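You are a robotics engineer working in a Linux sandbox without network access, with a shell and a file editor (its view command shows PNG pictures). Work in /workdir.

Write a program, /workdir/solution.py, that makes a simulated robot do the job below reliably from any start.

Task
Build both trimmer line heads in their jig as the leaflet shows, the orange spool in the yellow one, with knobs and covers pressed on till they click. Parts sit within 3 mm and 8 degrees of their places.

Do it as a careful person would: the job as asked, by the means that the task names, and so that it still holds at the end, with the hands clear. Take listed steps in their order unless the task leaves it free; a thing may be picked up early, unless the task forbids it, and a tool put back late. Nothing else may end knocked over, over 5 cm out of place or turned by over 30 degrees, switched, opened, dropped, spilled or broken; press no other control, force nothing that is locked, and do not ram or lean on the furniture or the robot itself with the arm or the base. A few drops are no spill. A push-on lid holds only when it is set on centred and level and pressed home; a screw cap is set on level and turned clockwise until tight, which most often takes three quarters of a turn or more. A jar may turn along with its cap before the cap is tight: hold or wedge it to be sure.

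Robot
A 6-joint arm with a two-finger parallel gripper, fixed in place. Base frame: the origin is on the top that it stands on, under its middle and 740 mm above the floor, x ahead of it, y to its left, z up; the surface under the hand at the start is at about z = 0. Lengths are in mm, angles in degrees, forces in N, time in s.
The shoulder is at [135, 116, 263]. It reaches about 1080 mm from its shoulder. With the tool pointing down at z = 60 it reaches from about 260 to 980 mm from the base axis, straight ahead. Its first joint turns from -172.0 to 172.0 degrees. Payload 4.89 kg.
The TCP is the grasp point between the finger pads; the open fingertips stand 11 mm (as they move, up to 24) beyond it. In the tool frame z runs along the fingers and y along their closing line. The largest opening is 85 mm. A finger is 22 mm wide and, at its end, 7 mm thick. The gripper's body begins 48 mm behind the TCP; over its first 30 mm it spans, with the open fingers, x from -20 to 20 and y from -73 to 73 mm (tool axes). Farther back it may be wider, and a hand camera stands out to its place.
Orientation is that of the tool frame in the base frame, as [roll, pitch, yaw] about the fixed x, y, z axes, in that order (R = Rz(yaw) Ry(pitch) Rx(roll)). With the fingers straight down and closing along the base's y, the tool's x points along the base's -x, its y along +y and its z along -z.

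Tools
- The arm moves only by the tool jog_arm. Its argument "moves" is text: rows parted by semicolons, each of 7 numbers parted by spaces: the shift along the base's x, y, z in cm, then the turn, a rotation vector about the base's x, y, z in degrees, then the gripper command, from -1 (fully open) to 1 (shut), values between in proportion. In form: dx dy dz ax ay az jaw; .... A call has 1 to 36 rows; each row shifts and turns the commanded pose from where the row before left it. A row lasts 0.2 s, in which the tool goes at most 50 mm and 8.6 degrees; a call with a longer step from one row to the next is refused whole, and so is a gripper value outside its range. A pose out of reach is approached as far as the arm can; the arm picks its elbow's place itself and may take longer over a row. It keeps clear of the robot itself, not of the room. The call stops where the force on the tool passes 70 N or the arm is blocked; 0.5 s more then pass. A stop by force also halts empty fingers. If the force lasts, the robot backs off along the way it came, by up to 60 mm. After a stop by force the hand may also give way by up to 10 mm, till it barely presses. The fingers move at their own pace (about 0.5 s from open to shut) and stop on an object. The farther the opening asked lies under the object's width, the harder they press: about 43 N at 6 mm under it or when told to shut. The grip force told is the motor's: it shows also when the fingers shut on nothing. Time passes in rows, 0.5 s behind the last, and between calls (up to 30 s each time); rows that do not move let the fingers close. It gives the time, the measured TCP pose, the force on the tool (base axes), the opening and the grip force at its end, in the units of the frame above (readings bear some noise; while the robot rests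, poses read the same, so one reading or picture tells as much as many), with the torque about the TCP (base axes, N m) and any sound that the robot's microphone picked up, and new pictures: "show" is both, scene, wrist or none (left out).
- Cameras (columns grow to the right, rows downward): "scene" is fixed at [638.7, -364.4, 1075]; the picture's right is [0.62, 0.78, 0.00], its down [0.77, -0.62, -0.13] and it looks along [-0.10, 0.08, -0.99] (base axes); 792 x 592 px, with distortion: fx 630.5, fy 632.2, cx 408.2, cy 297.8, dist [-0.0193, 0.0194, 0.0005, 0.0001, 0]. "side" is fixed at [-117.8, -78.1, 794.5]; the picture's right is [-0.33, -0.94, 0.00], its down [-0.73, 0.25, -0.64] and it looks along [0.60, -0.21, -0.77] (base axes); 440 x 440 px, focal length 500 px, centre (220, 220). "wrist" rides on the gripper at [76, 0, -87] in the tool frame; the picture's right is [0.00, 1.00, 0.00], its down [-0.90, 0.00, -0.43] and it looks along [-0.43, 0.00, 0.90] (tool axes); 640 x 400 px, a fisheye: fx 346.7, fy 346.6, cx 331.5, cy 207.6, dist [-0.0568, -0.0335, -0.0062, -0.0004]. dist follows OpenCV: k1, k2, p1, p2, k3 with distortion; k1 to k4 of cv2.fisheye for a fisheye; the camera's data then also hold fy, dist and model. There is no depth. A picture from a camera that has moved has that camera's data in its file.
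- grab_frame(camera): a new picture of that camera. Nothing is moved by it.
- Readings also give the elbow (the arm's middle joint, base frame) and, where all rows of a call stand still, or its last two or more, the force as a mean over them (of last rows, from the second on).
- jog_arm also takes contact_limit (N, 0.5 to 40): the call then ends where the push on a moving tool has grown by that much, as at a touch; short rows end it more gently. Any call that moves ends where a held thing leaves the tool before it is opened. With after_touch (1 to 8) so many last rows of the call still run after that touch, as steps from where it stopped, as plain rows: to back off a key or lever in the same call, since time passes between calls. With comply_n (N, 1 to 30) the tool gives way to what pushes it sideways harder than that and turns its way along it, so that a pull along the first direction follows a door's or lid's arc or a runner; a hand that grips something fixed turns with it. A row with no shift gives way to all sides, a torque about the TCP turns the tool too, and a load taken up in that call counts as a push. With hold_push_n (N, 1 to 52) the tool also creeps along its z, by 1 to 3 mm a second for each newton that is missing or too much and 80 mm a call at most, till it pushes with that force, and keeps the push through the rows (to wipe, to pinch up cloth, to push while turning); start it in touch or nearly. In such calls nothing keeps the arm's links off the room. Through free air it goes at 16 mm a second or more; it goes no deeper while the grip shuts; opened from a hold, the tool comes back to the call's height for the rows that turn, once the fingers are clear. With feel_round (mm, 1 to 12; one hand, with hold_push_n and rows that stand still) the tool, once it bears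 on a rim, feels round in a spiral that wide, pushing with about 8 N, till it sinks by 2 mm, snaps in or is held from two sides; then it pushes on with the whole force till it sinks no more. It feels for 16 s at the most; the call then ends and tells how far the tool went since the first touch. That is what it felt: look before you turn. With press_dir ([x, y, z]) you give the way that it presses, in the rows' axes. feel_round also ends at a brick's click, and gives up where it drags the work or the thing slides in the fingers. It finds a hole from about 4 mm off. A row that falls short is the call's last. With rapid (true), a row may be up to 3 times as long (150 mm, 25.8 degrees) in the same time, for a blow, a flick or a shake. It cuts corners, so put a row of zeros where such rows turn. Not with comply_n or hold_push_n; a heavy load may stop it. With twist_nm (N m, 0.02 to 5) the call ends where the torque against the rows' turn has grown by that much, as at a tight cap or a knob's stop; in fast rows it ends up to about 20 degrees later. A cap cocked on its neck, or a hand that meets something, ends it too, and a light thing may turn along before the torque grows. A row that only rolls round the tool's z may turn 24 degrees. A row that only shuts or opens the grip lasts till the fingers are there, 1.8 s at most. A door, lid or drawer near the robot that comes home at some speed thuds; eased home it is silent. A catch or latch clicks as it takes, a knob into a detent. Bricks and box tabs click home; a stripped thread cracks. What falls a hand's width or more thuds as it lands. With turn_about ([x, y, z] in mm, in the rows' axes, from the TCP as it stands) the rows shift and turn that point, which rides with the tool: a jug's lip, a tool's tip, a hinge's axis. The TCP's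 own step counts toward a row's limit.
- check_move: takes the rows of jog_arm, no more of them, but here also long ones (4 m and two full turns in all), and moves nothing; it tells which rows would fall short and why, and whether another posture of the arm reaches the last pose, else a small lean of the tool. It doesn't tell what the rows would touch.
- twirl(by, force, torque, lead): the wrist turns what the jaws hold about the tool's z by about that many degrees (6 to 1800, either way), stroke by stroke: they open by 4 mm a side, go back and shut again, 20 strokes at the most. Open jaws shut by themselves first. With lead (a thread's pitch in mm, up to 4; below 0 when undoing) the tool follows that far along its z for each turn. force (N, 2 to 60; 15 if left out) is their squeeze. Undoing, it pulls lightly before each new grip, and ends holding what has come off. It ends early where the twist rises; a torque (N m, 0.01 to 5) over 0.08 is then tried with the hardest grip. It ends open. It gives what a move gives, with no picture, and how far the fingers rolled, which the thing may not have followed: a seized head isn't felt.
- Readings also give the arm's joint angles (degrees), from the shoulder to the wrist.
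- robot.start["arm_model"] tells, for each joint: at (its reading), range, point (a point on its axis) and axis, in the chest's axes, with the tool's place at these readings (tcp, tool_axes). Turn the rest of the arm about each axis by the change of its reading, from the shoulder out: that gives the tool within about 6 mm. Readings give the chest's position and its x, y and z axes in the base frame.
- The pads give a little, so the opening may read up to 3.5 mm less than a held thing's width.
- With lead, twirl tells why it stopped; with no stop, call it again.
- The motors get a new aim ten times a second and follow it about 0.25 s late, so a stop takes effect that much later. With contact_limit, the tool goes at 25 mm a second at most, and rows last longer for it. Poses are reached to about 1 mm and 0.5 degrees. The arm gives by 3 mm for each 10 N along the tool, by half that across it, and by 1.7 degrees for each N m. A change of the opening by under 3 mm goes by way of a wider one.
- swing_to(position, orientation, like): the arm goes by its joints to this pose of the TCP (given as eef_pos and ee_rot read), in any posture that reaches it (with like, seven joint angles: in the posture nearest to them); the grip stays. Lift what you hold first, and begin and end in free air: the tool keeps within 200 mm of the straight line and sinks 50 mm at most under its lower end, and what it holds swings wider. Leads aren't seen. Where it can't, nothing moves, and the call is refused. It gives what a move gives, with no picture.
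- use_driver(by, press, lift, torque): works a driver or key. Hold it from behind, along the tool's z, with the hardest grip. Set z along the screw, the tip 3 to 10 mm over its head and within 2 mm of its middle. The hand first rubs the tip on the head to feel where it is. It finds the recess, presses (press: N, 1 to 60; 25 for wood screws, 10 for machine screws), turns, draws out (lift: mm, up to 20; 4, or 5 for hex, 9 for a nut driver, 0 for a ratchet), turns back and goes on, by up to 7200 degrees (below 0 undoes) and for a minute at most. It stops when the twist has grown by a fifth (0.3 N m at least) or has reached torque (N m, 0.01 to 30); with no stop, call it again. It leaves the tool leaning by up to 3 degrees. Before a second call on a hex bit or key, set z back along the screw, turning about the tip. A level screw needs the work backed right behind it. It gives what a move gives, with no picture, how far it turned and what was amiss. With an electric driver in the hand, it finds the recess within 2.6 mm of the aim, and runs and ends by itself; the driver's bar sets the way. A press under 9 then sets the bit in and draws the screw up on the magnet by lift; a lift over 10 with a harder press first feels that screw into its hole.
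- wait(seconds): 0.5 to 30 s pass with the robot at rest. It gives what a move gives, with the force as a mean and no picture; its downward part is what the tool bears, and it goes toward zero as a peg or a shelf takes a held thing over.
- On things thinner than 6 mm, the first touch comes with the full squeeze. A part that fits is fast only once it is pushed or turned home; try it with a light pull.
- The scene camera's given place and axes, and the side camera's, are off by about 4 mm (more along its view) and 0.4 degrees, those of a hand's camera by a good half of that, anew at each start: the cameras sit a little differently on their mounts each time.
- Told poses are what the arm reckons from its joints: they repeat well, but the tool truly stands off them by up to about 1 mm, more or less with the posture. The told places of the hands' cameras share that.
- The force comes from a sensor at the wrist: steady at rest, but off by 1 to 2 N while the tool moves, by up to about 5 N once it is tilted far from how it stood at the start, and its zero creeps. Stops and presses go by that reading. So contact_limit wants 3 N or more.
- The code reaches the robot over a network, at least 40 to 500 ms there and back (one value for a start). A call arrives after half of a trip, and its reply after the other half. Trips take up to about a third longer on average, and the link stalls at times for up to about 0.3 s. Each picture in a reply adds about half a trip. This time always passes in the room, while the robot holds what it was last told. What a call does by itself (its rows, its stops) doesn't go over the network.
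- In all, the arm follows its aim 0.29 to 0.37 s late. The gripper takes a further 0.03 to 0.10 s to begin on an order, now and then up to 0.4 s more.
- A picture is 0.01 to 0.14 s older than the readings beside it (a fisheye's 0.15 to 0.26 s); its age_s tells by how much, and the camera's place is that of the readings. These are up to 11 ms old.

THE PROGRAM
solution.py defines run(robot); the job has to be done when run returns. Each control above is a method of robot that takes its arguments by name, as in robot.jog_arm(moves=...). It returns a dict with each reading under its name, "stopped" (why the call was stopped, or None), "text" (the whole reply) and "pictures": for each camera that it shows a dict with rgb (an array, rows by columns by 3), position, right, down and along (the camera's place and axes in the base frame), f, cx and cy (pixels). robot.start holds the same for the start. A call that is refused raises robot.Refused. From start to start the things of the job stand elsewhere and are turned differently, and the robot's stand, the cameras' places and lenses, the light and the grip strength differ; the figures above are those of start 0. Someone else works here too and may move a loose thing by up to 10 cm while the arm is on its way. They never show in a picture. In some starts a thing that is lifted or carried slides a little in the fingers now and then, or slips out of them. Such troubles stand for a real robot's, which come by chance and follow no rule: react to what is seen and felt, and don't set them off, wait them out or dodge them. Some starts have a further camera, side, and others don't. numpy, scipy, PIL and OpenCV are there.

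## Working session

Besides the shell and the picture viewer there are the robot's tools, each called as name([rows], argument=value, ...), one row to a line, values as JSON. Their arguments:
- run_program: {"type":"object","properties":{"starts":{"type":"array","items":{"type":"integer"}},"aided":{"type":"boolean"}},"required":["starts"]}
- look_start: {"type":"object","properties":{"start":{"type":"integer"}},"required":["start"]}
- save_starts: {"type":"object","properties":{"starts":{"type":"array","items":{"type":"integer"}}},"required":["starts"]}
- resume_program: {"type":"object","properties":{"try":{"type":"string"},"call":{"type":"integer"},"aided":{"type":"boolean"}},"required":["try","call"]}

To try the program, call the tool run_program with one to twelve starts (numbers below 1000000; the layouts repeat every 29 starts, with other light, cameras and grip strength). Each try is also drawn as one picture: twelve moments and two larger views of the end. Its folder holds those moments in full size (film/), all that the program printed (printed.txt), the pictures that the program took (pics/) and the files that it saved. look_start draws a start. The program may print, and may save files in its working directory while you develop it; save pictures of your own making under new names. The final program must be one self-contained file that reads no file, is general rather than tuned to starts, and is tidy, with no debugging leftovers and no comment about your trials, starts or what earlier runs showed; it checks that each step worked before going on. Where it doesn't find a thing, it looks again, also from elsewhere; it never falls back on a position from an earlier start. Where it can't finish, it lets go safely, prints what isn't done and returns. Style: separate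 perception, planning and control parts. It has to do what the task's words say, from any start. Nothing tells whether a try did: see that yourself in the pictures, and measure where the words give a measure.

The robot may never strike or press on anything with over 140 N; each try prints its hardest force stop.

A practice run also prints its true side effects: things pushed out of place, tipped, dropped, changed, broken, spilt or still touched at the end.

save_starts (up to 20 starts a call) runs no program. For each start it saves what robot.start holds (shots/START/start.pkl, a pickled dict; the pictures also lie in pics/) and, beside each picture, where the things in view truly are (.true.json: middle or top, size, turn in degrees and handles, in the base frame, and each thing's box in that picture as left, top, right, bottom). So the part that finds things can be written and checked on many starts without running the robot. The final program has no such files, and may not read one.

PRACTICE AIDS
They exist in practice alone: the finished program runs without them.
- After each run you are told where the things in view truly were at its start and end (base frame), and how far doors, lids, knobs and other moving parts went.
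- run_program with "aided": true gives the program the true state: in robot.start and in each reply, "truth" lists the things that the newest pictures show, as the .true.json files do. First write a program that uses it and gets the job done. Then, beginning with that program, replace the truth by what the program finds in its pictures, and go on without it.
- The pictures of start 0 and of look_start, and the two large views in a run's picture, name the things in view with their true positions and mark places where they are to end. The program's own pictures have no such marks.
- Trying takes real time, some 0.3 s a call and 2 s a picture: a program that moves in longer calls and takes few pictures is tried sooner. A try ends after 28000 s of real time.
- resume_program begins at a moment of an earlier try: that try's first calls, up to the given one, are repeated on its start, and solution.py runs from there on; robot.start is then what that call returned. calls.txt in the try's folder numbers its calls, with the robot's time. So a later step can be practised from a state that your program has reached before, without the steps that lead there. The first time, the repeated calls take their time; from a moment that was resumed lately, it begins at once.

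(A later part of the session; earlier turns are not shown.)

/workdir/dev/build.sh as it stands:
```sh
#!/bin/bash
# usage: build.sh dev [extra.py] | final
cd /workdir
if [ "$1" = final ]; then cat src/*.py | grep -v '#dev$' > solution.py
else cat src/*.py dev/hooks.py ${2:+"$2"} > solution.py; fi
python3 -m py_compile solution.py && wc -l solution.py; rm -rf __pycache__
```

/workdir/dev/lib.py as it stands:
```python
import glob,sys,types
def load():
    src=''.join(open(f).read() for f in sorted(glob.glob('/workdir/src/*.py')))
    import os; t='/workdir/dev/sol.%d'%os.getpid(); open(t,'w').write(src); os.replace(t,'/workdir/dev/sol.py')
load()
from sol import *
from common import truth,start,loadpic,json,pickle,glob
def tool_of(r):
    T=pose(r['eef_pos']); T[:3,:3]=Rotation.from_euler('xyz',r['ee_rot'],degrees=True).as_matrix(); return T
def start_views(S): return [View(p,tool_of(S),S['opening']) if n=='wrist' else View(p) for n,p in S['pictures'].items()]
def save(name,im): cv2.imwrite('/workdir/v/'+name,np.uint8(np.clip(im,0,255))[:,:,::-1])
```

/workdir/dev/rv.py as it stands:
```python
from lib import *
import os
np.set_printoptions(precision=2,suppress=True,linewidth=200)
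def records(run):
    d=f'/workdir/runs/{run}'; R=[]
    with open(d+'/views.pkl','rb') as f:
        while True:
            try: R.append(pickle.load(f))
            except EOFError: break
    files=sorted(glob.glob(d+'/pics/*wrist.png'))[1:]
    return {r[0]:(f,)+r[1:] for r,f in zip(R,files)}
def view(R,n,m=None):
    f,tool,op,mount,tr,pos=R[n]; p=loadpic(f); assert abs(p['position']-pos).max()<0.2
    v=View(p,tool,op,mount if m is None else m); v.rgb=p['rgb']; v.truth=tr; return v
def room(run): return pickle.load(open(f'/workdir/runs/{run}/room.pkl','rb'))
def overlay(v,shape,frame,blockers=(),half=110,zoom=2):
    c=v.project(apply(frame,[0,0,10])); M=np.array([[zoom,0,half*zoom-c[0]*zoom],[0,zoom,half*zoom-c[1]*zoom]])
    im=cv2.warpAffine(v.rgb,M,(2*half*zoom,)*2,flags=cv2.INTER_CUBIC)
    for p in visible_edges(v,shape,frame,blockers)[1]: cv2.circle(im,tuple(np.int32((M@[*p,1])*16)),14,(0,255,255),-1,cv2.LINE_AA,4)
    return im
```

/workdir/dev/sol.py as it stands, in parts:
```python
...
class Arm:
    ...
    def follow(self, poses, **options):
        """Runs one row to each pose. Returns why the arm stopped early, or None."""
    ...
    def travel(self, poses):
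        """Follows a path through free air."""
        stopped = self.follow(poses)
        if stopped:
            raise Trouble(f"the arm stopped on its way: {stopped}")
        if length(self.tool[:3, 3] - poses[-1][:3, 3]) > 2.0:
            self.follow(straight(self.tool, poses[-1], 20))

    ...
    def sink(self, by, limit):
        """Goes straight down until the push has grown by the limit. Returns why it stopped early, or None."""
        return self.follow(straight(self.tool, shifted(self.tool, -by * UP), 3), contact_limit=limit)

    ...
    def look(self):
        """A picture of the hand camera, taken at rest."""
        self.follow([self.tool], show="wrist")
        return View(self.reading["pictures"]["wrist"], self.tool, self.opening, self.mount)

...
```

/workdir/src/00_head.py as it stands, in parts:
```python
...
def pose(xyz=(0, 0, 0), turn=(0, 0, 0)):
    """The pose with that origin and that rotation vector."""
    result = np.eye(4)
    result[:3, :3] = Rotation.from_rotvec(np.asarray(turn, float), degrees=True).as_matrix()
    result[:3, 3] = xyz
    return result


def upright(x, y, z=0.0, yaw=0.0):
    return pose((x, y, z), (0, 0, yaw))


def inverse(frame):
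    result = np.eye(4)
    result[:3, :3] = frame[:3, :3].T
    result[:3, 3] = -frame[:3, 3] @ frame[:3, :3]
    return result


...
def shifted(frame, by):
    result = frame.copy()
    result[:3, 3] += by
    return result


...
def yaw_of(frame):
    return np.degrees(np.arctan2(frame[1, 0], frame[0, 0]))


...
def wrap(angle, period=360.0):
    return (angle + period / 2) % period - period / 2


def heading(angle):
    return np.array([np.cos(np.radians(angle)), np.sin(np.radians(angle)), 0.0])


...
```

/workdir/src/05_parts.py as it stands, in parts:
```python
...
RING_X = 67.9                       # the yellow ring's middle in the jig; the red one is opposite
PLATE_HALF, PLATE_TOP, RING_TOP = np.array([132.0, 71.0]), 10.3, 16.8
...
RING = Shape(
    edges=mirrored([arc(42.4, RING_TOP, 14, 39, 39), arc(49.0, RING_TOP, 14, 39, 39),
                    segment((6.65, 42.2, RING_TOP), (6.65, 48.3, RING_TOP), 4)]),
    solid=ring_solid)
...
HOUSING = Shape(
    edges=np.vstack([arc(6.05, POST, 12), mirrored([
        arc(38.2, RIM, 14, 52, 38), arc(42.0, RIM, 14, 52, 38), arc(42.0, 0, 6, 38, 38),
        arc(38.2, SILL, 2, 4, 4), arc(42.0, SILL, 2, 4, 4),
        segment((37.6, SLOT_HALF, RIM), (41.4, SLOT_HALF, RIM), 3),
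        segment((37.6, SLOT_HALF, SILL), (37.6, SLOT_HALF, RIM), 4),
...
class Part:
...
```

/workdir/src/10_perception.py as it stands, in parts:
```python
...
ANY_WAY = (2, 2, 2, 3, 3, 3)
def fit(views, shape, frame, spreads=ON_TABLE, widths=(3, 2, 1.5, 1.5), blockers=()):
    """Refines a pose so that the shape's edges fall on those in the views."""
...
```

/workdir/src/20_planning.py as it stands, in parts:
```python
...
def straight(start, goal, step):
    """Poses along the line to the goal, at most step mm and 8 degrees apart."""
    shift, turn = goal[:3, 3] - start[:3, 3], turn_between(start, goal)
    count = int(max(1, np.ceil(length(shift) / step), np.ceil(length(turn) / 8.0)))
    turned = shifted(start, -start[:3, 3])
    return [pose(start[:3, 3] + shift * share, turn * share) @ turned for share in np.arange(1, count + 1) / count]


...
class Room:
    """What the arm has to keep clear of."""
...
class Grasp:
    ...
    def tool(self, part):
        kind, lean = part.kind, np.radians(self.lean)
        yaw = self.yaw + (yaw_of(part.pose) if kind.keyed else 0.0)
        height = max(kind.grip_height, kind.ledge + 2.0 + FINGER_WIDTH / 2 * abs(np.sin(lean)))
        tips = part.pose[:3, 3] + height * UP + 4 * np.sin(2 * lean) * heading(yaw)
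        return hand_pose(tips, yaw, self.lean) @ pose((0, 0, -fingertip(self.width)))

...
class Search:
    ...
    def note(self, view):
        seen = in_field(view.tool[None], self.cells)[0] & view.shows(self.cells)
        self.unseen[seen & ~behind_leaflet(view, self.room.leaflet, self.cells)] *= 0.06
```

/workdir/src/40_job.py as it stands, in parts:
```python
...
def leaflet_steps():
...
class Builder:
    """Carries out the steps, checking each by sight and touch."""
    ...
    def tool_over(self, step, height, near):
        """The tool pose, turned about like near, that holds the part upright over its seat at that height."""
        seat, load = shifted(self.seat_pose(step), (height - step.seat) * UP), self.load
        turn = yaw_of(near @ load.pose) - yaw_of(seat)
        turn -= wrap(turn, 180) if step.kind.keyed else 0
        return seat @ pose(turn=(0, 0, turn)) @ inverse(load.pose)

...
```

```bash
cd /workdir && for s in 0 1 2 4 5 6 7 8; do awk -v s=$s '/^held/{h=$0} /^flat/{fl=$0} /^target/{t=$0} /^settle/{st=$0} /^   >/{l=$4" "$5" "$6" "$7" "$8} /^INSERT .*housing/{print s, substr(h,index(h,"->")), "|", t, "|", st, "|", l, "|", substr($0,index($0,"short"))}' runs/012_start$s/log.txt | sed "s/('[a-z ]*', //" | cut -c1-270; done
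```

```text
0 -> [ 0.1   0.07 36.42] 89.74 | target [ 0.11 -0.16  0.  ] -0.07 0.75 | settle 2 [-0.09  0.26 -0.12] [ 0.   -0.1  -0.13] | -250.0, 46.0] [-180.0, -0.1, 89.9] | short -0.72 off [ 0.28 -0.14] [] [[568.0, -250.0, 27.0], 180.0, 0, [10.0, 44.0])]
0 -> [-0.12 -0.06 36.73] 90.01 | target [ 0.28 -0.2  -0.  ] -0.00 0.62 | settle 1 [-0.09 -0.17 -0.33] [ 0.2   0.1  -0.03] | -249.7, 46.4] [-180.0, -0.1, -90.0] | short -0.63 off [0.21 0.09] [] [[433.0, -250.0, 27.0], 0.0, 0, [10.0, 44.0])]
1 -> [ 0.28  0.05 35.7 ] -90.31 | target [-0.22  0.05 -0.  ] 0.14 0.76 | settle 5 [-0.25 -0.    0.2 ] [0.   0.1  0.46] | -299.8, 49.1] [179.9, 0.3, 89.3] | short 3.10 off [ 0.25 -0.23] [] [[618.0, -300.0, 31.0], -1.0, 4, [10.0, 52.0])]
1 -> [ 0.02  0.07 36.84] 90.05 | target [-0.04 -0.05 -0.  ] -0.10 0.68 | settle 3 [ 0.03 -0.13 -0.34] [-0.2   0.    0.21] | -300.0, 46.6] [180.0, -0.3, 89.6] | short -0.54 off [ 0.33 -0.33] [] [[482.0, -300.0, 27.0], 180.0, 0, [10.0, 44.0])]
2 -> [-0.19 -0.01 36.62] -90.17 | target [-0.03  0.04  0.  ] 0.09 0.75 | settle 2 [-0.26  0.08 -0.22] [-0.1 -0.1 -0.2] | -299.8, 48.2] [179.8, -0.1, 90.0] | short 1.28 off [-0.26 -0.06] [] [[618.0, -300.0, 29.0], -180.0, 2, [10.0, 47.0])]
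2 -> [ 0.27  0.17 36.55] 90.15 | target [-0.16  0.2  -0.  ] 0.21 0.60 | settle 3 [-0.11  0.29 -0.15] [-0.1   0.1  -0.23] | -299.4, 50.0] [-179.5, 0.3, -89.0] | short 3.15 off [-0.04  0.33] [] [[482.0, -299.0, 31.0], 1.0, 4, [10.0, 52.0])]
2 -> [ 0.27  0.17 36.55] 90.15 | target [-0.19 -0.3  -0.  ] 0.03 0.63 | settle 2 [-0.28 -0.04 -0.24] [-0.2  -0.3   0.24] | -300.2, 49.7] [180.0, 0.5, -89.4] | short 2.86 off [-0.18 -0.04] [] [[482.0, -300.0, 31.0], 1.0, 4, [10.0, 51.0])]
4 -> [-0.48  0.13 36.42] -90.20 | target [ 0.07 -0.01  0.  ] 0.02 0.76 | settle 7 [ 0.31  0.19 -0.02] [ 0.1  -0.    0.02] | -431.5, 48.1] [-179.9, -0.3, -0.3] | short 1.37 off [0.07 0.45] [] [[250.0, -432.0, 29.0], -90.0, 2, [10.0, 47.0])]
4 -> [ 0.39  0.3  35.35] -89.87 | target [ 0.13  0.   -0.  ] -0.11 0.62 | settle 3 [-0.15  0.14  0.05] [ 0.   -0.   -0.43] | -567.7, 45.1] [-179.9, 0.0, 0.3] | short -0.55 off [-0.15 -0.12] [] [[250.0, -568.0, 27.0], 90.0, 0, [10.0, 44.0])]
5 -> [ 0.35 -0.03 36.54] 90.03 | target [-0.16  0.09  0.  ] 0.03 0.78 | settle 4 [ 0.24 -0.13  0.26] [-0.4  -0.1  -0.05] | -200.3, 46.1] [-180.0, -0.1, 89.8] | short -0.74 off [ 0.44 -0.03] [] [[568.0, -200.0, 27.0], 0.0, 0, [10.0, 44.0])]
6 -> [-0.12  0.13 37.06] -90.16 | target [0.18 0.07 0.  ] 0.00 0.72 | settle 1 [ 0.22 -0.04 -0.26] [-0.1  0.4  0.1] | -300.4, 46.7] [179.8, 0.0, 89.8] | short -0.66 off [ 0.46 -0.41] [] [[518.0, -300.0, 27.0], 0.0, 0, [10.0, 44.0])]
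6 -> [-0.02  0.17 36.34] 90.37 | target [ 0.12 -0.12 -0.  ] -0.08 0.63 | settle 2 [0.04 0.29 0.26] [ 0.3   0.   -0.07] | -300.4, 47.2] [-180.0, 0.2, 90.6] | short 0.56 off [ 0.11 -0.01] [] [[382.0, -300.0, 29.0], 0.0, 2, [10.0, 47.0])]
7 -> [-0.54 -0.05 37.34] 90.45 | target [-0.09  0.   -0.  ] -0.10 0.76 | settle 1 [ 0.03 -0.11 -0.13] [0.3 0.3 0. ] | -432.3, 47.0] [-179.9, 0.3, -179.7] | short -0.64 off [ 0.16 -0.14] [] [[250.0, -432.0, 27.0], 90.0, 0, [10.0, 44.0])]
7 -> [-0.27 -0.06 36.71] -90.37 | target [ 0.02 -0.11 -0.  ] 0.09 0.63 | settle 8 [-0.23 -0.21 -0.41] [-0.1   0.2   0.21] | -568.4, 46.1] [179.9, -0.1, -0.2] | short -0.91 off [-0.23 -0.31] [] [[250.0, -568.0, 27.0], -90.0, 0, [10.0, 44.0])]
8 -> [-0.42  0.18 36.13] -90.33 | target [ 0.02  0.05 -0.  ] -0.08 0.78 | settle 2 [ 0.15 -0.23 -0.33] [0.1  0.2  0.04] | -250.4, 54.4] [-180.0, 0.0, 90.0] | short 7.97 off [ 0.35 -0.33] [] [[568.0, -251.0, 34.0], -4.0, 0, [17.0, 51.0])]
8 -> [-0.42  0.18 36.13] -90.33 | target [-0.17  0.23 -0.  ] -0.23 0.76 | settle 4 [0.22 0.16 0.17] [0.1  0.1  0.14] | -249.9, 54.4] [-179.9, 0.0, 89.6] | short 7.97 off [ 0.12 -0.04] [] [[568.0, -250.0, 34.0], -5.0, 0, [17.0, 51.0])]
8 -> [-0.42  0.18 36.13] -90.33 | target [ 0.05  0.01 -0.  ] -0.02 0.72 | settle 3 [ 0.15 -0.26 -0.33] [0.1  0.3  0.21] | -250.3, 54.0] [180.0, 0.1, 89.7] | short 7.57 off [ 0.09 -0.52] [] [[568.0, -250.0, 34.0], -7.0, 0, [17.0, 51.0])]
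8 -> [-0.42  0.18 36.13] -90.33 | target [ 0.12 -0.09  0.  ] 0.06 0.72 | settle 1 [0.16 0.2  0.57] [ 0.2   0.1  -0.02] | -250.0, 54.0] [-179.9, 0.0, 90.9] | short 7.57 off [0.06 0.06] [] [[568.0, -250.0, 34.0], -7.0, 0, [17.0, 51.0])]
8 -> [-0.35  0.15 36.69] -90.51 | target [ 0.01 -0.04 -0.  ] -0.00 0.77 | settle 1 [0.11 0.06 0.21] [ 0.    0.3  -0.12] | -250.1, 48.3] [179.8, -0.1, 89.5] | short 1.31 off [ 0.51 -0.44] [] [[568.0, -250.0, 29.0], -1.0, 2, [10.0, 47.0])]
8 -> [ 0.12  0.04 36.52] 90.24 | target [-0.17  0.03 -0.  ] -0.18 0.66 | settle 3 [0.04 0.29 0.58] [-0.4  -0.    0.02] | -250.2, 46.3] [179.9, -0.2, 90.0] | short -0.52 off [0.14 0.12] [] [[432.0, -250.0, 27.0], 0.0, 0, [10.0, 44.0])]
```

```bash
cd /workdir/dev && for s in 6 1 8 4 2; do awk -v s=$s '/pic.: /{match($0,/pic.: [0-9]+/); p=substr($0,RSTART+6,RLENGTH-6)} /^PLACED .*housing/{print s,p,$2, substr($0,index($0,"[(")) }' ../runs/012_start$s/log.txt; done; cat > t11.py <<'EOF'
from rv import *
ims=[]
for a in sys.argv[1:]:
    run,n=a.split(':'); R=records(run); v=view(R,int(n)); ims.append(cv2.resize(v.rgb[:330,120:540],None,fx=1.6,fy=1.6,interpolation=cv2.INTER_CUBIC))
rows=[np.hstack(ims[i:i+2]) for i in range(0,len(ims),2)]
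save('a.png',np.vstack(rows))
EOF
```

```text
6 15 yellow [('yellow housing', [518.0, -300.0, 27.0], 0.0, 0, [10.0, 44.0])]
6 22 red [('red housing', [382.0, -300.0, 29.0], 0.0, 2, [10.0, 47.0])]
1 15 yellow [('yellow housing', [618.0, -300.0, 29.0], -1.0, 2, [10.0, 47.0])]
1 21 red [('red housing', [482.0, -300.0, 27.0], 180.0, 0, [10.0, 44.0])]
8 24 yellow [('yellow housing', [568.0, -250.0, 29.0], 0.0, 2, [9.0, 48.0])]
8 33 red [('red housing', [432.0, -250.0, 27.0], 0.0, 0, [10.0, 44.0])]
4 16 yellow [('yellow housing', [250.0, -432.0, 27.0], -90.0, 0, [10.0, 44.0])]
4 22 red [('red housing', [250.0, -568.0, 27.0], 90.0, 0, [10.0, 44.0])]
2 15 yellow [('yellow housing', [618.0, -300.0, 27.0], -180.0, 0, [10.0, 44.0])]
2 26 red [('red housing', [482.0, -300.0, 29.0], 0.0, 2, [10.0, 47.0])]
```

```bash
cd /workdir/dev && python3 t11.py 012_start6:15 012_start6:22 012_start1:15 012_start8:24
```

```text
Traceback (most recent call last):
  File "/workdir/dev/t11.py", line 4, in <module>
    run,n=a.split(':'); R=records(run); v=view(R,int(n)); ims.append(cv2.resize(v.rgb[:330,120:540],None,fx=1.6,fy=1.6,interpolation=cv2.INTER_CUBIC))
                                          ~~~~^^^^^^^^^^
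  File "/workdir/dev/rv.py", line 13, in view
    f,tool,op,mount,tr,pos=R[n]; p=loadpic(f); assert abs(p['position']-pos).max()<0.2
                                                      ^^^^^^^^^^^^^^^^^^^^^^^^^^^^^^^^
AssertionError
```

View /workdir/v/a.png

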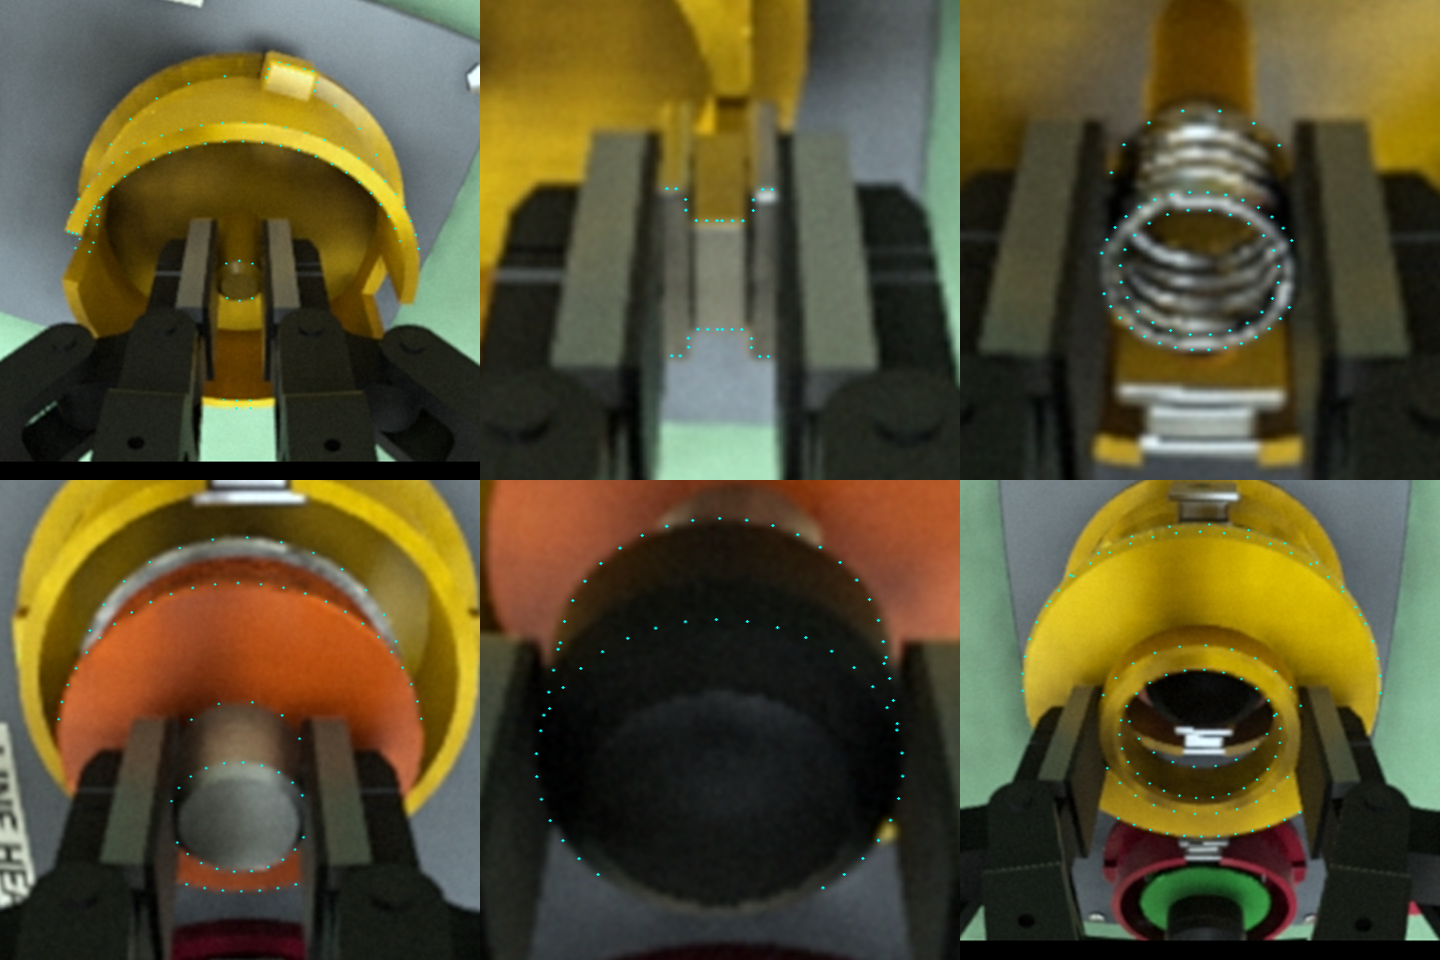

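```bash
cd /workdir && ls runs/012_start6/pics | wc -l; ls runs/012_start6/pics | head -12; ls runs/012_start6/pics | tail -6; grep -c "'pic'" runs/012_start6/log.txt; du -sh runs; df -h /workdir | tail -1
```

```text
168
000_scene.json
000_scene.png
000_side.json
000_side.png
000_wrist.json
000_wrist.png
003_wrist.json
003_wrist.png
006_wrist.json
006_wrist.png
008_wrist.json
008_wrist.png
272_wrist.json
272_wrist.png
275_wrist.json
275_wrist.png
277_wrist.json
277_wrist.png
72
618M	runs
/dev/vda        252G  2.2G   79G   3% /
```

```bash
cd /workdir/dev && sed -i "s|files=sorted(glob.glob(d+'/pics/\*wrist.png'))\[1:\]|files=sorted(glob.glob(d+'/pics/*wrist.png'),key=lambda f:int(os.path.basename(f).split('_')[0]))[1:]|" rv.py && python3 t11.py 012_start6:15 012_start6:22 012_start1:15 012_start8:24 && echo ok
```

```text
ok
```

View /workdir/v/a.png

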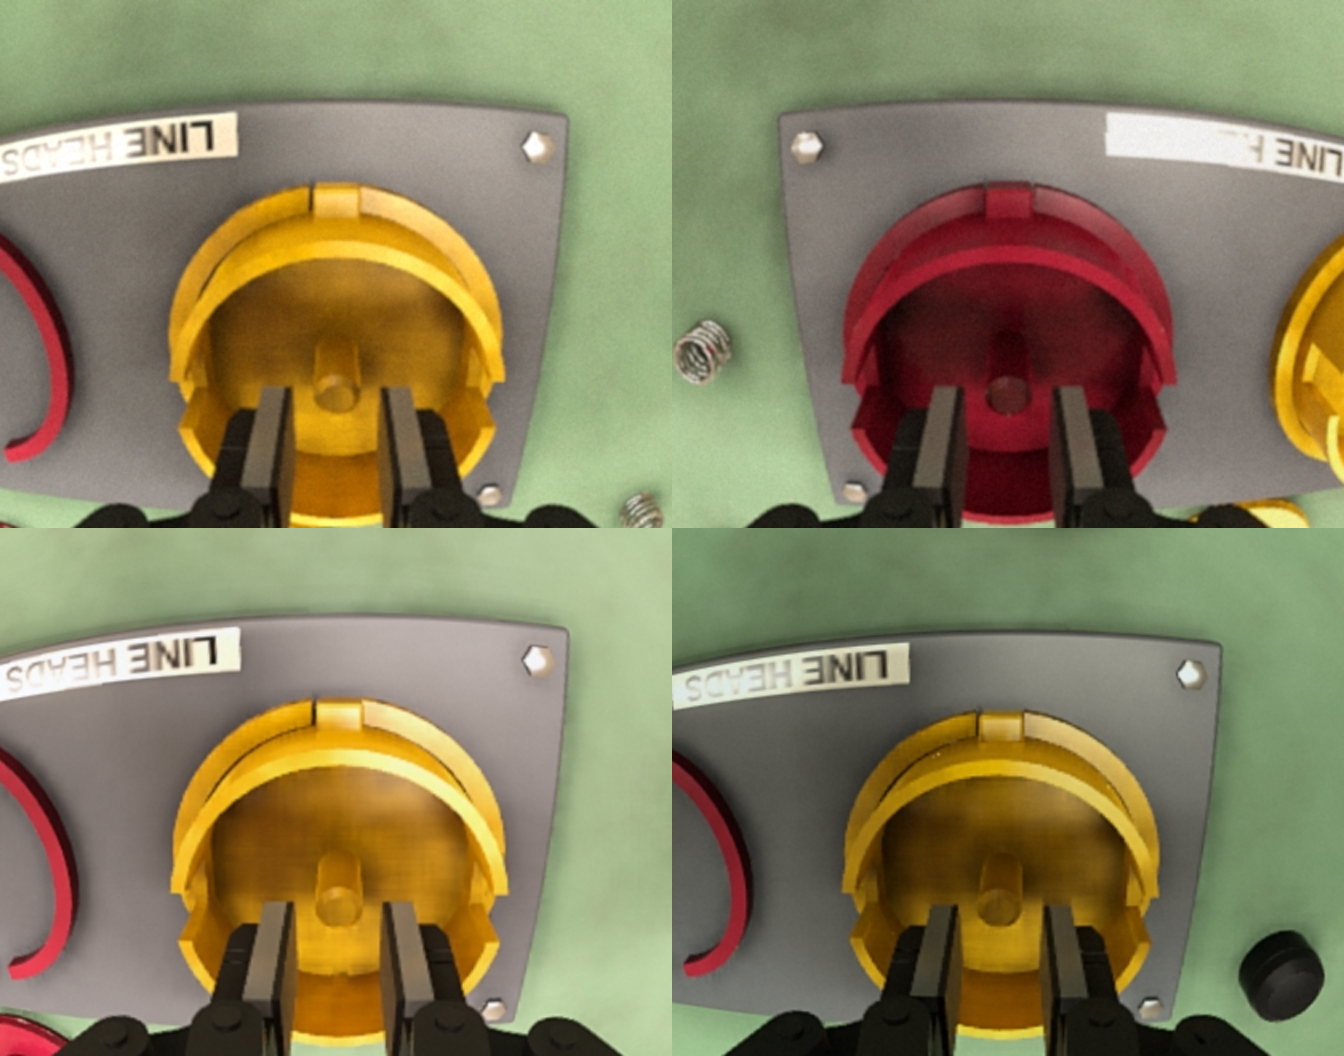

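```bash
cd /workdir && cat dev/exp3.py; sed -n 28,50p runs/012_start1/calls.txt | cut -c1-140; for s in 1 2 4 6 8; do grep -A12 -E "^INSERT .*housing" runs/012_start$s/log.txt | grep -E "^load" | cut -c1-75; done
```

```text
def run(robot):
    a=Arm(robot)
    note(a.reading['joint angles'], a.tool[:3,3])
    a.travel(straight(a.tool, shifted(a.tool,(0,0,340-a.tool[2,3])),30))
    a.travel(traverse(a.tool, hand_pose((200,-480,340),180),0))
    a.travel(traverse(a.tool, hand_pose((200,-480,340),180-60),0))
    for lean in (60,85):
        a.travel(straight(a.tool, hand_pose((170,-430,340),125,lean),30)); a.look()
    a.travel(straight(a.tool, hand_pose((200,-480,340),120),30))
    a.travel(traverse(a.tool, hand_pose((100,-400,150),90),0))
    note(a.reading['joint angles'],a.reading['elbow'],arm_posture(a.tool[None]))
    for xy in ((60,-400),(30,-400),(0,-390),(-40,-380),(-80,-370),(-123,-360),(-143,-300),(-200,-280)):
        for z in (150,25):
            P=straight(a.tool,hand_pose((*xy,z),90),60)
            note(xy,z,robot.check_move(moves=a._rows(a.tool,P))['text'][:600])
    a.overview()
28 58.1 s jog_arm
29 60.5 s jog_arm
30 61.5 s jog_arm
31 63.1 s jog_arm
32 64.5 s jog_arm
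33 65.9 s jog_arm
34 67.3 s jog_arm
35 68.7 s jog_arm
36 70.3 s jog_arm
37 72.1 s jog_arm
38 73.1 s jog_arm
39 74.8 s jog_arm
40 76.2 s jog_arm
41 77.2 s jog_arm
42 78.2 s jog_arm
43 78.5 s check_move
44 80.9 s jog_arm
45 81.9 s jog_arm
46 83.1 s check_move
47 84.7 s jog_arm
48 85.7 s jog_arm
49 87.2 s jog_arm
50 90.2 s jog_arm
load yellow housing free [-0.24 -0.18 -0.47] [ 0.3  -1.7  -0.05] 0.68 expec
load red housing free [-0.26 -0.18 -0.45] [ 0.22 -0.76  0.07] 0.62 expected
load yellow housing free [-0.32 -0.07 -0.5 ] [ 0.08 -0.59  0.11] 0.55 expec
load red housing free [ 0.89  0.01 -0.36] [-0.02  3.98  0.21] 0.55 expected
load red housing free [-0.55  0.05 -0.39] [-0.35  0.87  0.1 ] 0.55 expected
load yellow housing free [-0.17 -0.16  0.03] [ 0.28 -0.2  -0.13] 0.62 expec
load red housing free [-0.22 -0.15 -0.45] [ 0.13 -0.52  0.17] 0.62 expected
load yellow housing free [-0.11 -0.26 -0.24] [ 0.51 -0.34  0.03] 0.62 expec
load red housing free [ 0.25  0.03 -0.67] [-0.1   1.61 -0.53] 0.60 expected
load yellow housing free [-0.64 -0.18  1.46] [ 0.18 -0.32 -0.24] 0.64 expec
load yellow housing free [-0.29  0.33  0.84] [-0.55  0.   -0.04] 0.64 expec
load yellow housing free [-0.62 -0.06  0.94] [-0.03 -0.59  0.77] 0.65 expec
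load yellow housing free [-0.47 -0.38  0.13] [ 0.62 -1.81  0.27] 0.70 expec
load red housing free [-0.49 -0.17  0.15] [ 0.3  -0.84 -0.09] 0.67 expected
```

```bash
cd /workdir && cat > dev/exp4.py <<'EOF'

def run(robot):
    b = Builder(robot); arm = b.arm
    jig, leaflet, arm.mount = _pickle.load(open('/workdir/runs/012_start1/room.pkl', 'rb'))
    b.room = Room(jig, leaflet); arm.jaw = 1.0
    b.heads = {c: jig @ upright(x, 0, PLATE_TOP) for c, x in (("yellow", RING_X), ("red", -RING_X))}
    step = leaflet_steps()[0]
    b.load = Part(step.kind, 'yellow', pose((0.25, 0.07, 35.7)) @ pose(turn=(0, 0, -90.31)) @ pose(turn=(180, 0, 0)))
    rng = np.random.default_rng(1)
    def measure():
        view = arm.look()
        flat = fit([view], HOUSING, view.tool @ b.load.pose, (1, 1, 0.01, 0.01, 0.01, 3))
        free = fit([view], HOUSING, flat, ANY_WAY)
        ring = fit([view], RING, jig @ upright(RING_X, 0), (1, 1, 0.01, 0.01, 0.01, 1), blockers=[(HOUSING, flat)])
        return view, flat, free, ring
    def desc(f, ring):
        r = inverse(ring) @ f
        return '%5.2f %5.2f %5.2f yaw %5.2f tilt %5.2f %5.2f' % (*(r[:3, 3] - (0, 0, PLATE_TOP)), wrap(yaw_of(r), 180), *np.degrees(r[:2, 2]))
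    arm.travel(straight(arm.tool, b.tool_over(step, step.mouth + 2, arm.tool), 8))
    for n in range(40):
        off = rng.uniform(-1, 1, 3) * (0.7, 0.7, 0.7)
        goal = b.tool_over(step, step.mouth + 2, arm.tool)
        goal = pose(goal[:3, 3] + (off[0], off[1], 0), (0, 0, off[2])) @ shifted(goal, -goal[:3, 3])
        arm.travel(straight(arm.tool, shifted(goal, (1.8, 1.8, 2.5)), 12) + [goal, goal])
        view, flat, free, ring = measure()
        b.load.pose = inverse(view.tool) @ flat
        z0 = arm.tool[2, 3]
        short = lambda: (arm.tool @ b.load.pose)[2, 3] - PLATE_TOP
        arm.sink(short() + 2, 7); s1 = short()
        line = 'T %2d flat %s | free %s | short %5.2f' % (n, desc(flat, ring), desc(free, ring), s1)
        if s1 > 0:
            view, flat2, free2, ring2 = measure()
            line += ' | then %s tq %s' % (desc(free2, ring2), arm.reading['ft_torque'])
            base = arm.tool
            ps = [pose(base[:3, 3] + 1.5 * heading(a), (0, 0, 1.0 * np.sin(np.radians(2 * a + 45)))) @ shifted(base, -base[:3, 3]) for a in range(0, 405, 45)] + [base, base]
            arm.follow(ps, hold_push_n=7)
            line += ' | wiggle %5.2f' % short()
            view, flat2, free2, ring2 = measure()
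            line += ' %s' % desc(free2, ring2)
        note(line)
        arm.travel(straight(arm.tool, b.tool_over(step, step.mouth + 4, arm.tool), 8))
EOF
dev/build.sh dev dev/exp4.py
```

```text
1481 solution.py
```

resume_program(try="012_start1", call=30, aided=true)

```text
start 1: the program ran to its end; ended at 395 s after 237 calls; force stops 0; side effects: head yellow housing is still touched; picture: runs/013_start1/film.png
truly, at the start (base frame, mm): line eyelet middle [851.0, -398.0, 8.0], turned 63.0 degrees; line eyelet middle [605.0, -443.0, 8.0], turned 179.0 degrees; yellow housing middle [681.0, -136.0, 17.0], turned -15.0 degrees; coil spring middle [722.0, -403.0, 8.0], turned 22.0 degrees; orange line spool middle [774.0, -282.0, 20.0], turned -83.0 degrees; line eyelet middle [162.0, -350.0, 8.0], turned -65.0 degrees; line eyelet middle [346.0, -352.0, 8.0], turned 152.0 degrees; red housing middle [373.0, -151.0, 17.0], turned -154.0 degrees; coil spring middle [369.0, -258.0, 8.0], turned -71.0 degrees; green line spool middle [272.0, -370.0, 20.0], turned 108.0 degrees; bump knob middle [861.0, -501.0, 12.0], turned 47.0 degrees; yellow cover middle [516.0, -120.0, 10.0], turned -128.0 degrees; bump knob middle [255.0, -540.0, 12.0], turned 172.0 degrees; red cover middle [464.0, -429.0, 10.0], turned 116.0 degrees
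truly, at the end (base frame, mm): line eyelet middle [851.0, -398.0, 8.0], turned 63.0 degrees; line eyelet middle [605.0, -443.0, 8.0], turned 179.0 degrees; yellow housing middle [618.0, -298.0, 40.0], turned 0.0 degrees; coil spring middle [722.0, -403.0, 8.0], turned 22.0 degrees; orange line spool middle [774.0, -282.0, 20.0], turned -83.0 degrees; line eyelet middle [162.0, -350.0, 8.0], turned -65.0 degrees; line eyelet middle [346.0, -352.0, 8.0], turned 152.0 degrees; red housing middle [373.0, -151.0, 17.0], turned -154.0 degrees; coil spring middle [369.0, -258.0, 8.0], turned -71.0 degrees; green line spool middle [272.0, -370.0, 20.0], turned 108.0 degrees; bump knob middle [861.0, -501.0, 12.0], turned 47.0 degrees; yellow cover middle [516.0, -120.0, 10.0], turned -128.0 degrees; bump knob middle [255.0, -540.0, 12.0], turned 172.0 degrees; red cover middle [464.0, -429.0, 10.0], turned 116.0 degrees; line head leaflet middle [537.0, -604.0, 133.0], turned -180.0 degrees
```

```bash
cd /workdir && grep '^T ' runs/013_start1/log.txt | sed -e 's/ | free [^|]*|/ |/' -e 's/tq \[[^]]*\]//' | cut -c1-215
```

```text
T  0 flat  0.19  0.52  8.40 yaw -0.56 tilt  0.40 -0.11 | short  6.30 | then  0.24  0.36  6.70 yaw -0.63 tilt  0.50  0.14  | wiggle -0.90  0.03  0.28 -0.29 yaw -0.35 tilt  0.34  0.11
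T  1 flat -0.13 -0.19  8.40 yaw  0.62 tilt  0.10 -0.10 | short -0.80
T  2 flat  0.79 -1.09  8.40 yaw -0.09 tilt  0.01  0.40 | short  5.40 | then  0.65 -1.06  6.12 yaw -0.28 tilt  0.17 -0.43  | wiggle  2.80  0.43 -0.49  3.33 yaw -0.80 tilt  0.37 -3.49
T  3 flat -0.43 -0.66  9.40 yaw -0.25 tilt  0.20  0.30 | short  2.60 | then -0.53 -0.09  1.29 yaw  0.02 tilt  0.70 -0.31  | wiggle -1.00 -0.34 -0.06 -0.26 yaw  0.07 tilt  0.20 -0.05
T  4 flat  0.06  0.88  8.90 yaw  0.08 tilt  0.20  0.10 | short  0.60 | then -0.05  0.48  1.29 yaw -0.71 tilt  0.20 -1.58  | wiggle -1.10  0.51  0.03 -0.22 yaw  0.34 tilt  0.14  0.24
T  5 flat  0.04 -0.79  8.30 yaw -0.16 tilt -0.30  0.00 | short -0.90
T  6 flat -0.37  0.22  8.30 yaw  0.47 tilt -0.00 -0.30 | short  0.50 | then -0.32  0.39  1.28 yaw  0.23 tilt  0.17 -1.72  | wiggle -1.20  0.59 -0.24 -0.20 yaw  0.48 tilt  0.24  0.13
T  7 flat  0.11 -0.11  8.80 yaw  0.33 tilt  0.40  0.10 | short -1.40
T  8 flat  0.42  0.07  8.10 yaw  0.24 tilt -0.20 -0.10 | short  0.40 | then  0.40  0.18  1.20 yaw -0.20 tilt -0.03 -1.47  | wiggle -1.30  0.88 -0.20 -0.26 yaw  0.01 tilt -0.11 -0.08
T  9 flat  0.02  0.01  8.30 yaw  0.97 tilt -0.20 -0.40 | short -1.10
T 10 flat  0.62 -0.41  8.00 yaw  0.38 tilt -0.20  0.10 | short -1.50
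T 11 flat  1.02  0.36  8.60 yaw  0.95 tilt -0.10  0.10 | short  4.20 | then  0.87 -0.29  5.35 yaw  0.71 tilt -0.41  1.99  | wiggle  2.30  0.32 -0.65  3.29 yaw  0.96 tilt  0.64  4.14
T 12 flat -0.61  1.26  8.50 yaw  0.28 tilt  0.20 -0.10 | short -0.09
T 13 flat -0.57  0.37  8.51 yaw  0.31 tilt  0.10 -0.30 | short -0.10
T 14 flat  0.62 -0.48  9.20 yaw  0.45 tilt  0.00  0.20 | short  2.40 | then  0.34 -0.21  2.08 yaw  0.63 tilt -0.55  1.23  | wiggle -0.20  0.17 -0.83  0.89 yaw  1.20 tilt  0.40  1.67
T 15 flat -0.79  0.19  7.20 yaw -0.07 tilt -0.40  0.20 | short  0.20 | then -0.02 -0.80  1.12 yaw -0.07 tilt -0.30  1.73  | wiggle -1.70  0.16 -0.64 -0.45 yaw  0.07 tilt  0.20  0.15
T 16 flat -0.66 -0.63  8.60 yaw  0.25 tilt -0.10 -0.00 | short  2.00 | then -0.24 -0.64  2.37 yaw  0.35 tilt -0.94  2.08  | wiggle -2.00  0.03 -0.72 -0.66 yaw  0.80 tilt  0.02  0.14
T 17 flat  0.39 -0.03  8.90 yaw  0.77 tilt -0.40  0.20 | short -0.40
T 18 flat -0.91 -0.05  8.70 yaw  0.38 tilt  0.20 -0.30 | short -0.80
T 19 flat  0.63  0.79  8.60 yaw  0.04 tilt  0.10 -0.00 | short  2.10 | then  0.21  1.54  3.94 yaw  0.48 tilt -0.20 -3.66  | wiggle -1.80  0.55  0.06 -0.42 yaw  0.42 tilt  0.21 -0.07
T 20 flat -0.20  0.56  8.50 yaw  0.38 tilt -0.10  0.10 | short -0.30
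T 21 flat  0.62 -0.40  8.60 yaw  0.09 tilt -0.10  0.00 | short -0.40
T 22 flat -0.29  0.31  8.70 yaw  0.71 tilt  0.40  0.10 | short -0.39
T 23 flat -0.23 -0.56  8.80 yaw  0.27 tilt  0.20  0.20 | short -0.60
T 24 flat  0.34  0.26  8.30 yaw  0.20 tilt  0.20  0.20 | short -0.39
T 25 flat -0.49 -0.11  8.50 yaw  0.89 tilt -0.10 -0.20 | short -0.70
T 26 flat  1.42  0.87  9.00 yaw  0.57 tilt -0.10 -0.00 | short  5.00 | then  1.40  1.26  6.82 yaw  0.61 tilt -0.06  0.30  | wiggle -2.30  0.73  0.14 -0.54 yaw  0.47 tilt  0.05  0.00
T 27 flat -0.21  0.36  8.40 yaw -0.33 tilt  0.01  0.40 | short -0.50
T 28 flat  1.16 -1.27  8.60 yaw  1.51 tilt -0.10  0.30 | short  3.11 | then  1.19 -1.25  5.44 yaw  1.82 tilt -1.05  2.31  | wiggle  1.20  0.43 -0.78  1.24 yaw  1.49 tilt  0.91 -0.30
T 29 flat -0.13 -0.35  8.80 yaw -0.13 tilt  0.10 -0.10 | short -1.20
T 30 flat  0.36 -0.55  8.70 yaw -0.57 tilt  0.10 -0.20 | short -1.50
T 31 flat -0.66 -0.72  7.90 yaw  0.12 tilt  0.00 -0.00 | short  1.40 | then -0.13 -0.03  1.57 yaw  1.14 tilt -0.11 -2.17  | wiggle -2.60  0.23 -0.42 -0.53 yaw  0.73 tilt  0.17  0.35
T 32 flat  0.32 -0.20  7.90 yaw  0.52 tilt  0.00 -0.00 | short -0.60
T 33 flat  0.69 -0.29  8.60 yaw  0.92 tilt  0.00 -0.10 | short  4.70 | then  1.01  0.17  6.74 yaw  0.24 tilt  0.10  0.29  | wiggle -2.50  0.42 -0.41 -0.39 yaw  0.53 tilt  0.45  0.25
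T 34 flat  0.85  0.47  8.40 yaw  0.22 tilt  0.00 -0.00 | short  3.90 | then  0.83  0.88  5.88 yaw  0.22 tilt  0.22  0.64  | wiggle  1.30  0.39 -0.81  1.26 yaw  0.59 tilt -0.60  1.32
T 35 flat -0.50 -0.21  8.70 yaw  0.25 tilt -0.01 -0.30 | short -1.00
T 36 flat  0.92 -0.45  8.50 yaw -0.67 tilt -0.10  0.10 | short  4.30 | then  1.30  0.05  6.70 yaw  0.08 tilt  0.06  0.45  | wiggle -2.69  0.64 -0.28 -0.26 yaw  0.25 tilt  0.15  0.15
T 37 flat -0.63 -0.15  8.90 yaw  0.67 tilt  0.20 -0.20 | short  1.10 | then -0.02  0.04  1.76 yaw  1.21 tilt -0.22 -2.00  | wiggle -2.79 -0.10  0.18 -0.40 yaw  1.30 tilt  0.49  0.26
T 38 flat  0.29 -0.16  8.90 yaw -0.50 tilt  0.20 -0.21 | short  1.20 | then  0.36  0.22  1.93 yaw  0.66 tilt -0.77 -1.57  | wiggle -2.79  0.52 -0.32 -0.30 yaw  0.42 tilt  0.41  0.25
T 39 flat  0.29 -0.31  8.20 yaw  0.82 tilt -0.40  0.00 | short -1.10
```

```bash
cd /workdir && cat > dev/slides.py <<'EOF'
import re,sys,glob,numpy as np
for f in sorted(sum([glob.glob(f'/workdir/runs/{a}*/log.txt') for a in sys.argv[1:]],[])):
    n=0; out=[]; clock=0; pic=0
    for l in open(f):
        if l.startswith('   >'):
            clock=l.split()[1]; m=re.search(r"'pic': (\d+)",l); pic=m.group(1) if m else pic
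            if 'leaves' in l or 'left' in l or 'slip' in l or 'thud' in l: out.append('   '+l.strip()[:330])
        if l.startswith('load'):
            n+=1; m=re.search(r'expected at \[(.*?)\] (.*)',l); e=np.array(m.group(1).split(),float); T=eval(m.group(2))
            if not T: out.append(f'  {clock} pic {pic} {l[:25]} NO TRUTH'); continue
            t=min(T,key=lambda t:np.linalg.norm(e-t[1])); d=np.array(t[1])-e
            if np.linalg.norm(d[:2])>2.0 or abs(d[2])>1.5 or t[3]>2: out.append(f'  {clock} pic {pic} {t[0]} d={d.round(1)} yaw {t[2]} tilt {t[3]} z {t[1][2]}')
    print(f.split('/')[-2],n,'looks'); print('\n'.join(out[:14]))
EOF
python3 dev/slides.py 012
```

```text
012_start0 83 looks

012_start1 26 looks

012_start2 34 looks
  135.00 pic 24 red housing d=[0.3 0.4 0.1] yaw 1.0 tilt 4 z 40.0
012_start4 38 looks

012_start5 3 looks

012_start6 26 looks
  145.90 pic 31 line eyelet d=[-0.9 -0.1 -2.2] yaw 0.0 tilt 0 z 62.0
012_start7 36 looks
  452.40 pic 78 line eyelet d=[ 0.9 -0.   1.6] yaw 90.0 tilt 1 z 67.0
012_start8 106 looks
   > 807.40 [471.3, -250.4, 84.9] [179.7, -0.1, 90.6] F [0.14, -0.35, 0.02] o 0.00 25.90  stopped in row 1: the held thing left the tool; the commanded pose is now the measured one {'pic': 138}
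  807.40 pic 138 load eyelet free [-3. -3. NO TRUTH
  852.20 pic 147 load eyelet free [1.73 0. NO TRUTH
  876.10 pic 150 load eyelet free [-3.63 - NO TRUTH
  880.50 pic 151 load eyelet free [-3.48 - NO TRUTH
  901.80 pic 155 load eyelet free [-3.21   NO TRUTH
  906.00 pic 156 load eyelet free [-3.68   NO TRUTH
  925.80 pic 160 load eyelet free [-3.53 - NO TRUTH
  930.00 pic 161 load eyelet free [ 0.11 - NO TRUTH
  935.20 pic 162 load eyelet free [-3.66 - NO TRUTH
  951.60 pic 166 line eyelet d=[ 0.1  0.6 -0.3] yaw 178.0 tilt 179 z 8.0
  956.00 pic 167 line eyelet d=[-0.3 -0.   0.3] yaw -179.0 tilt 179 z 65.0
  975.90 pic 171 line eyelet d=[ 0.4  0.4 -0.1] yaw -179.0 tilt 180 z 8.0
  979.90 pic 172 line eyelet d=[-0.7  0.5  0.1] yaw -180.0 tilt 180 z 65.0
```

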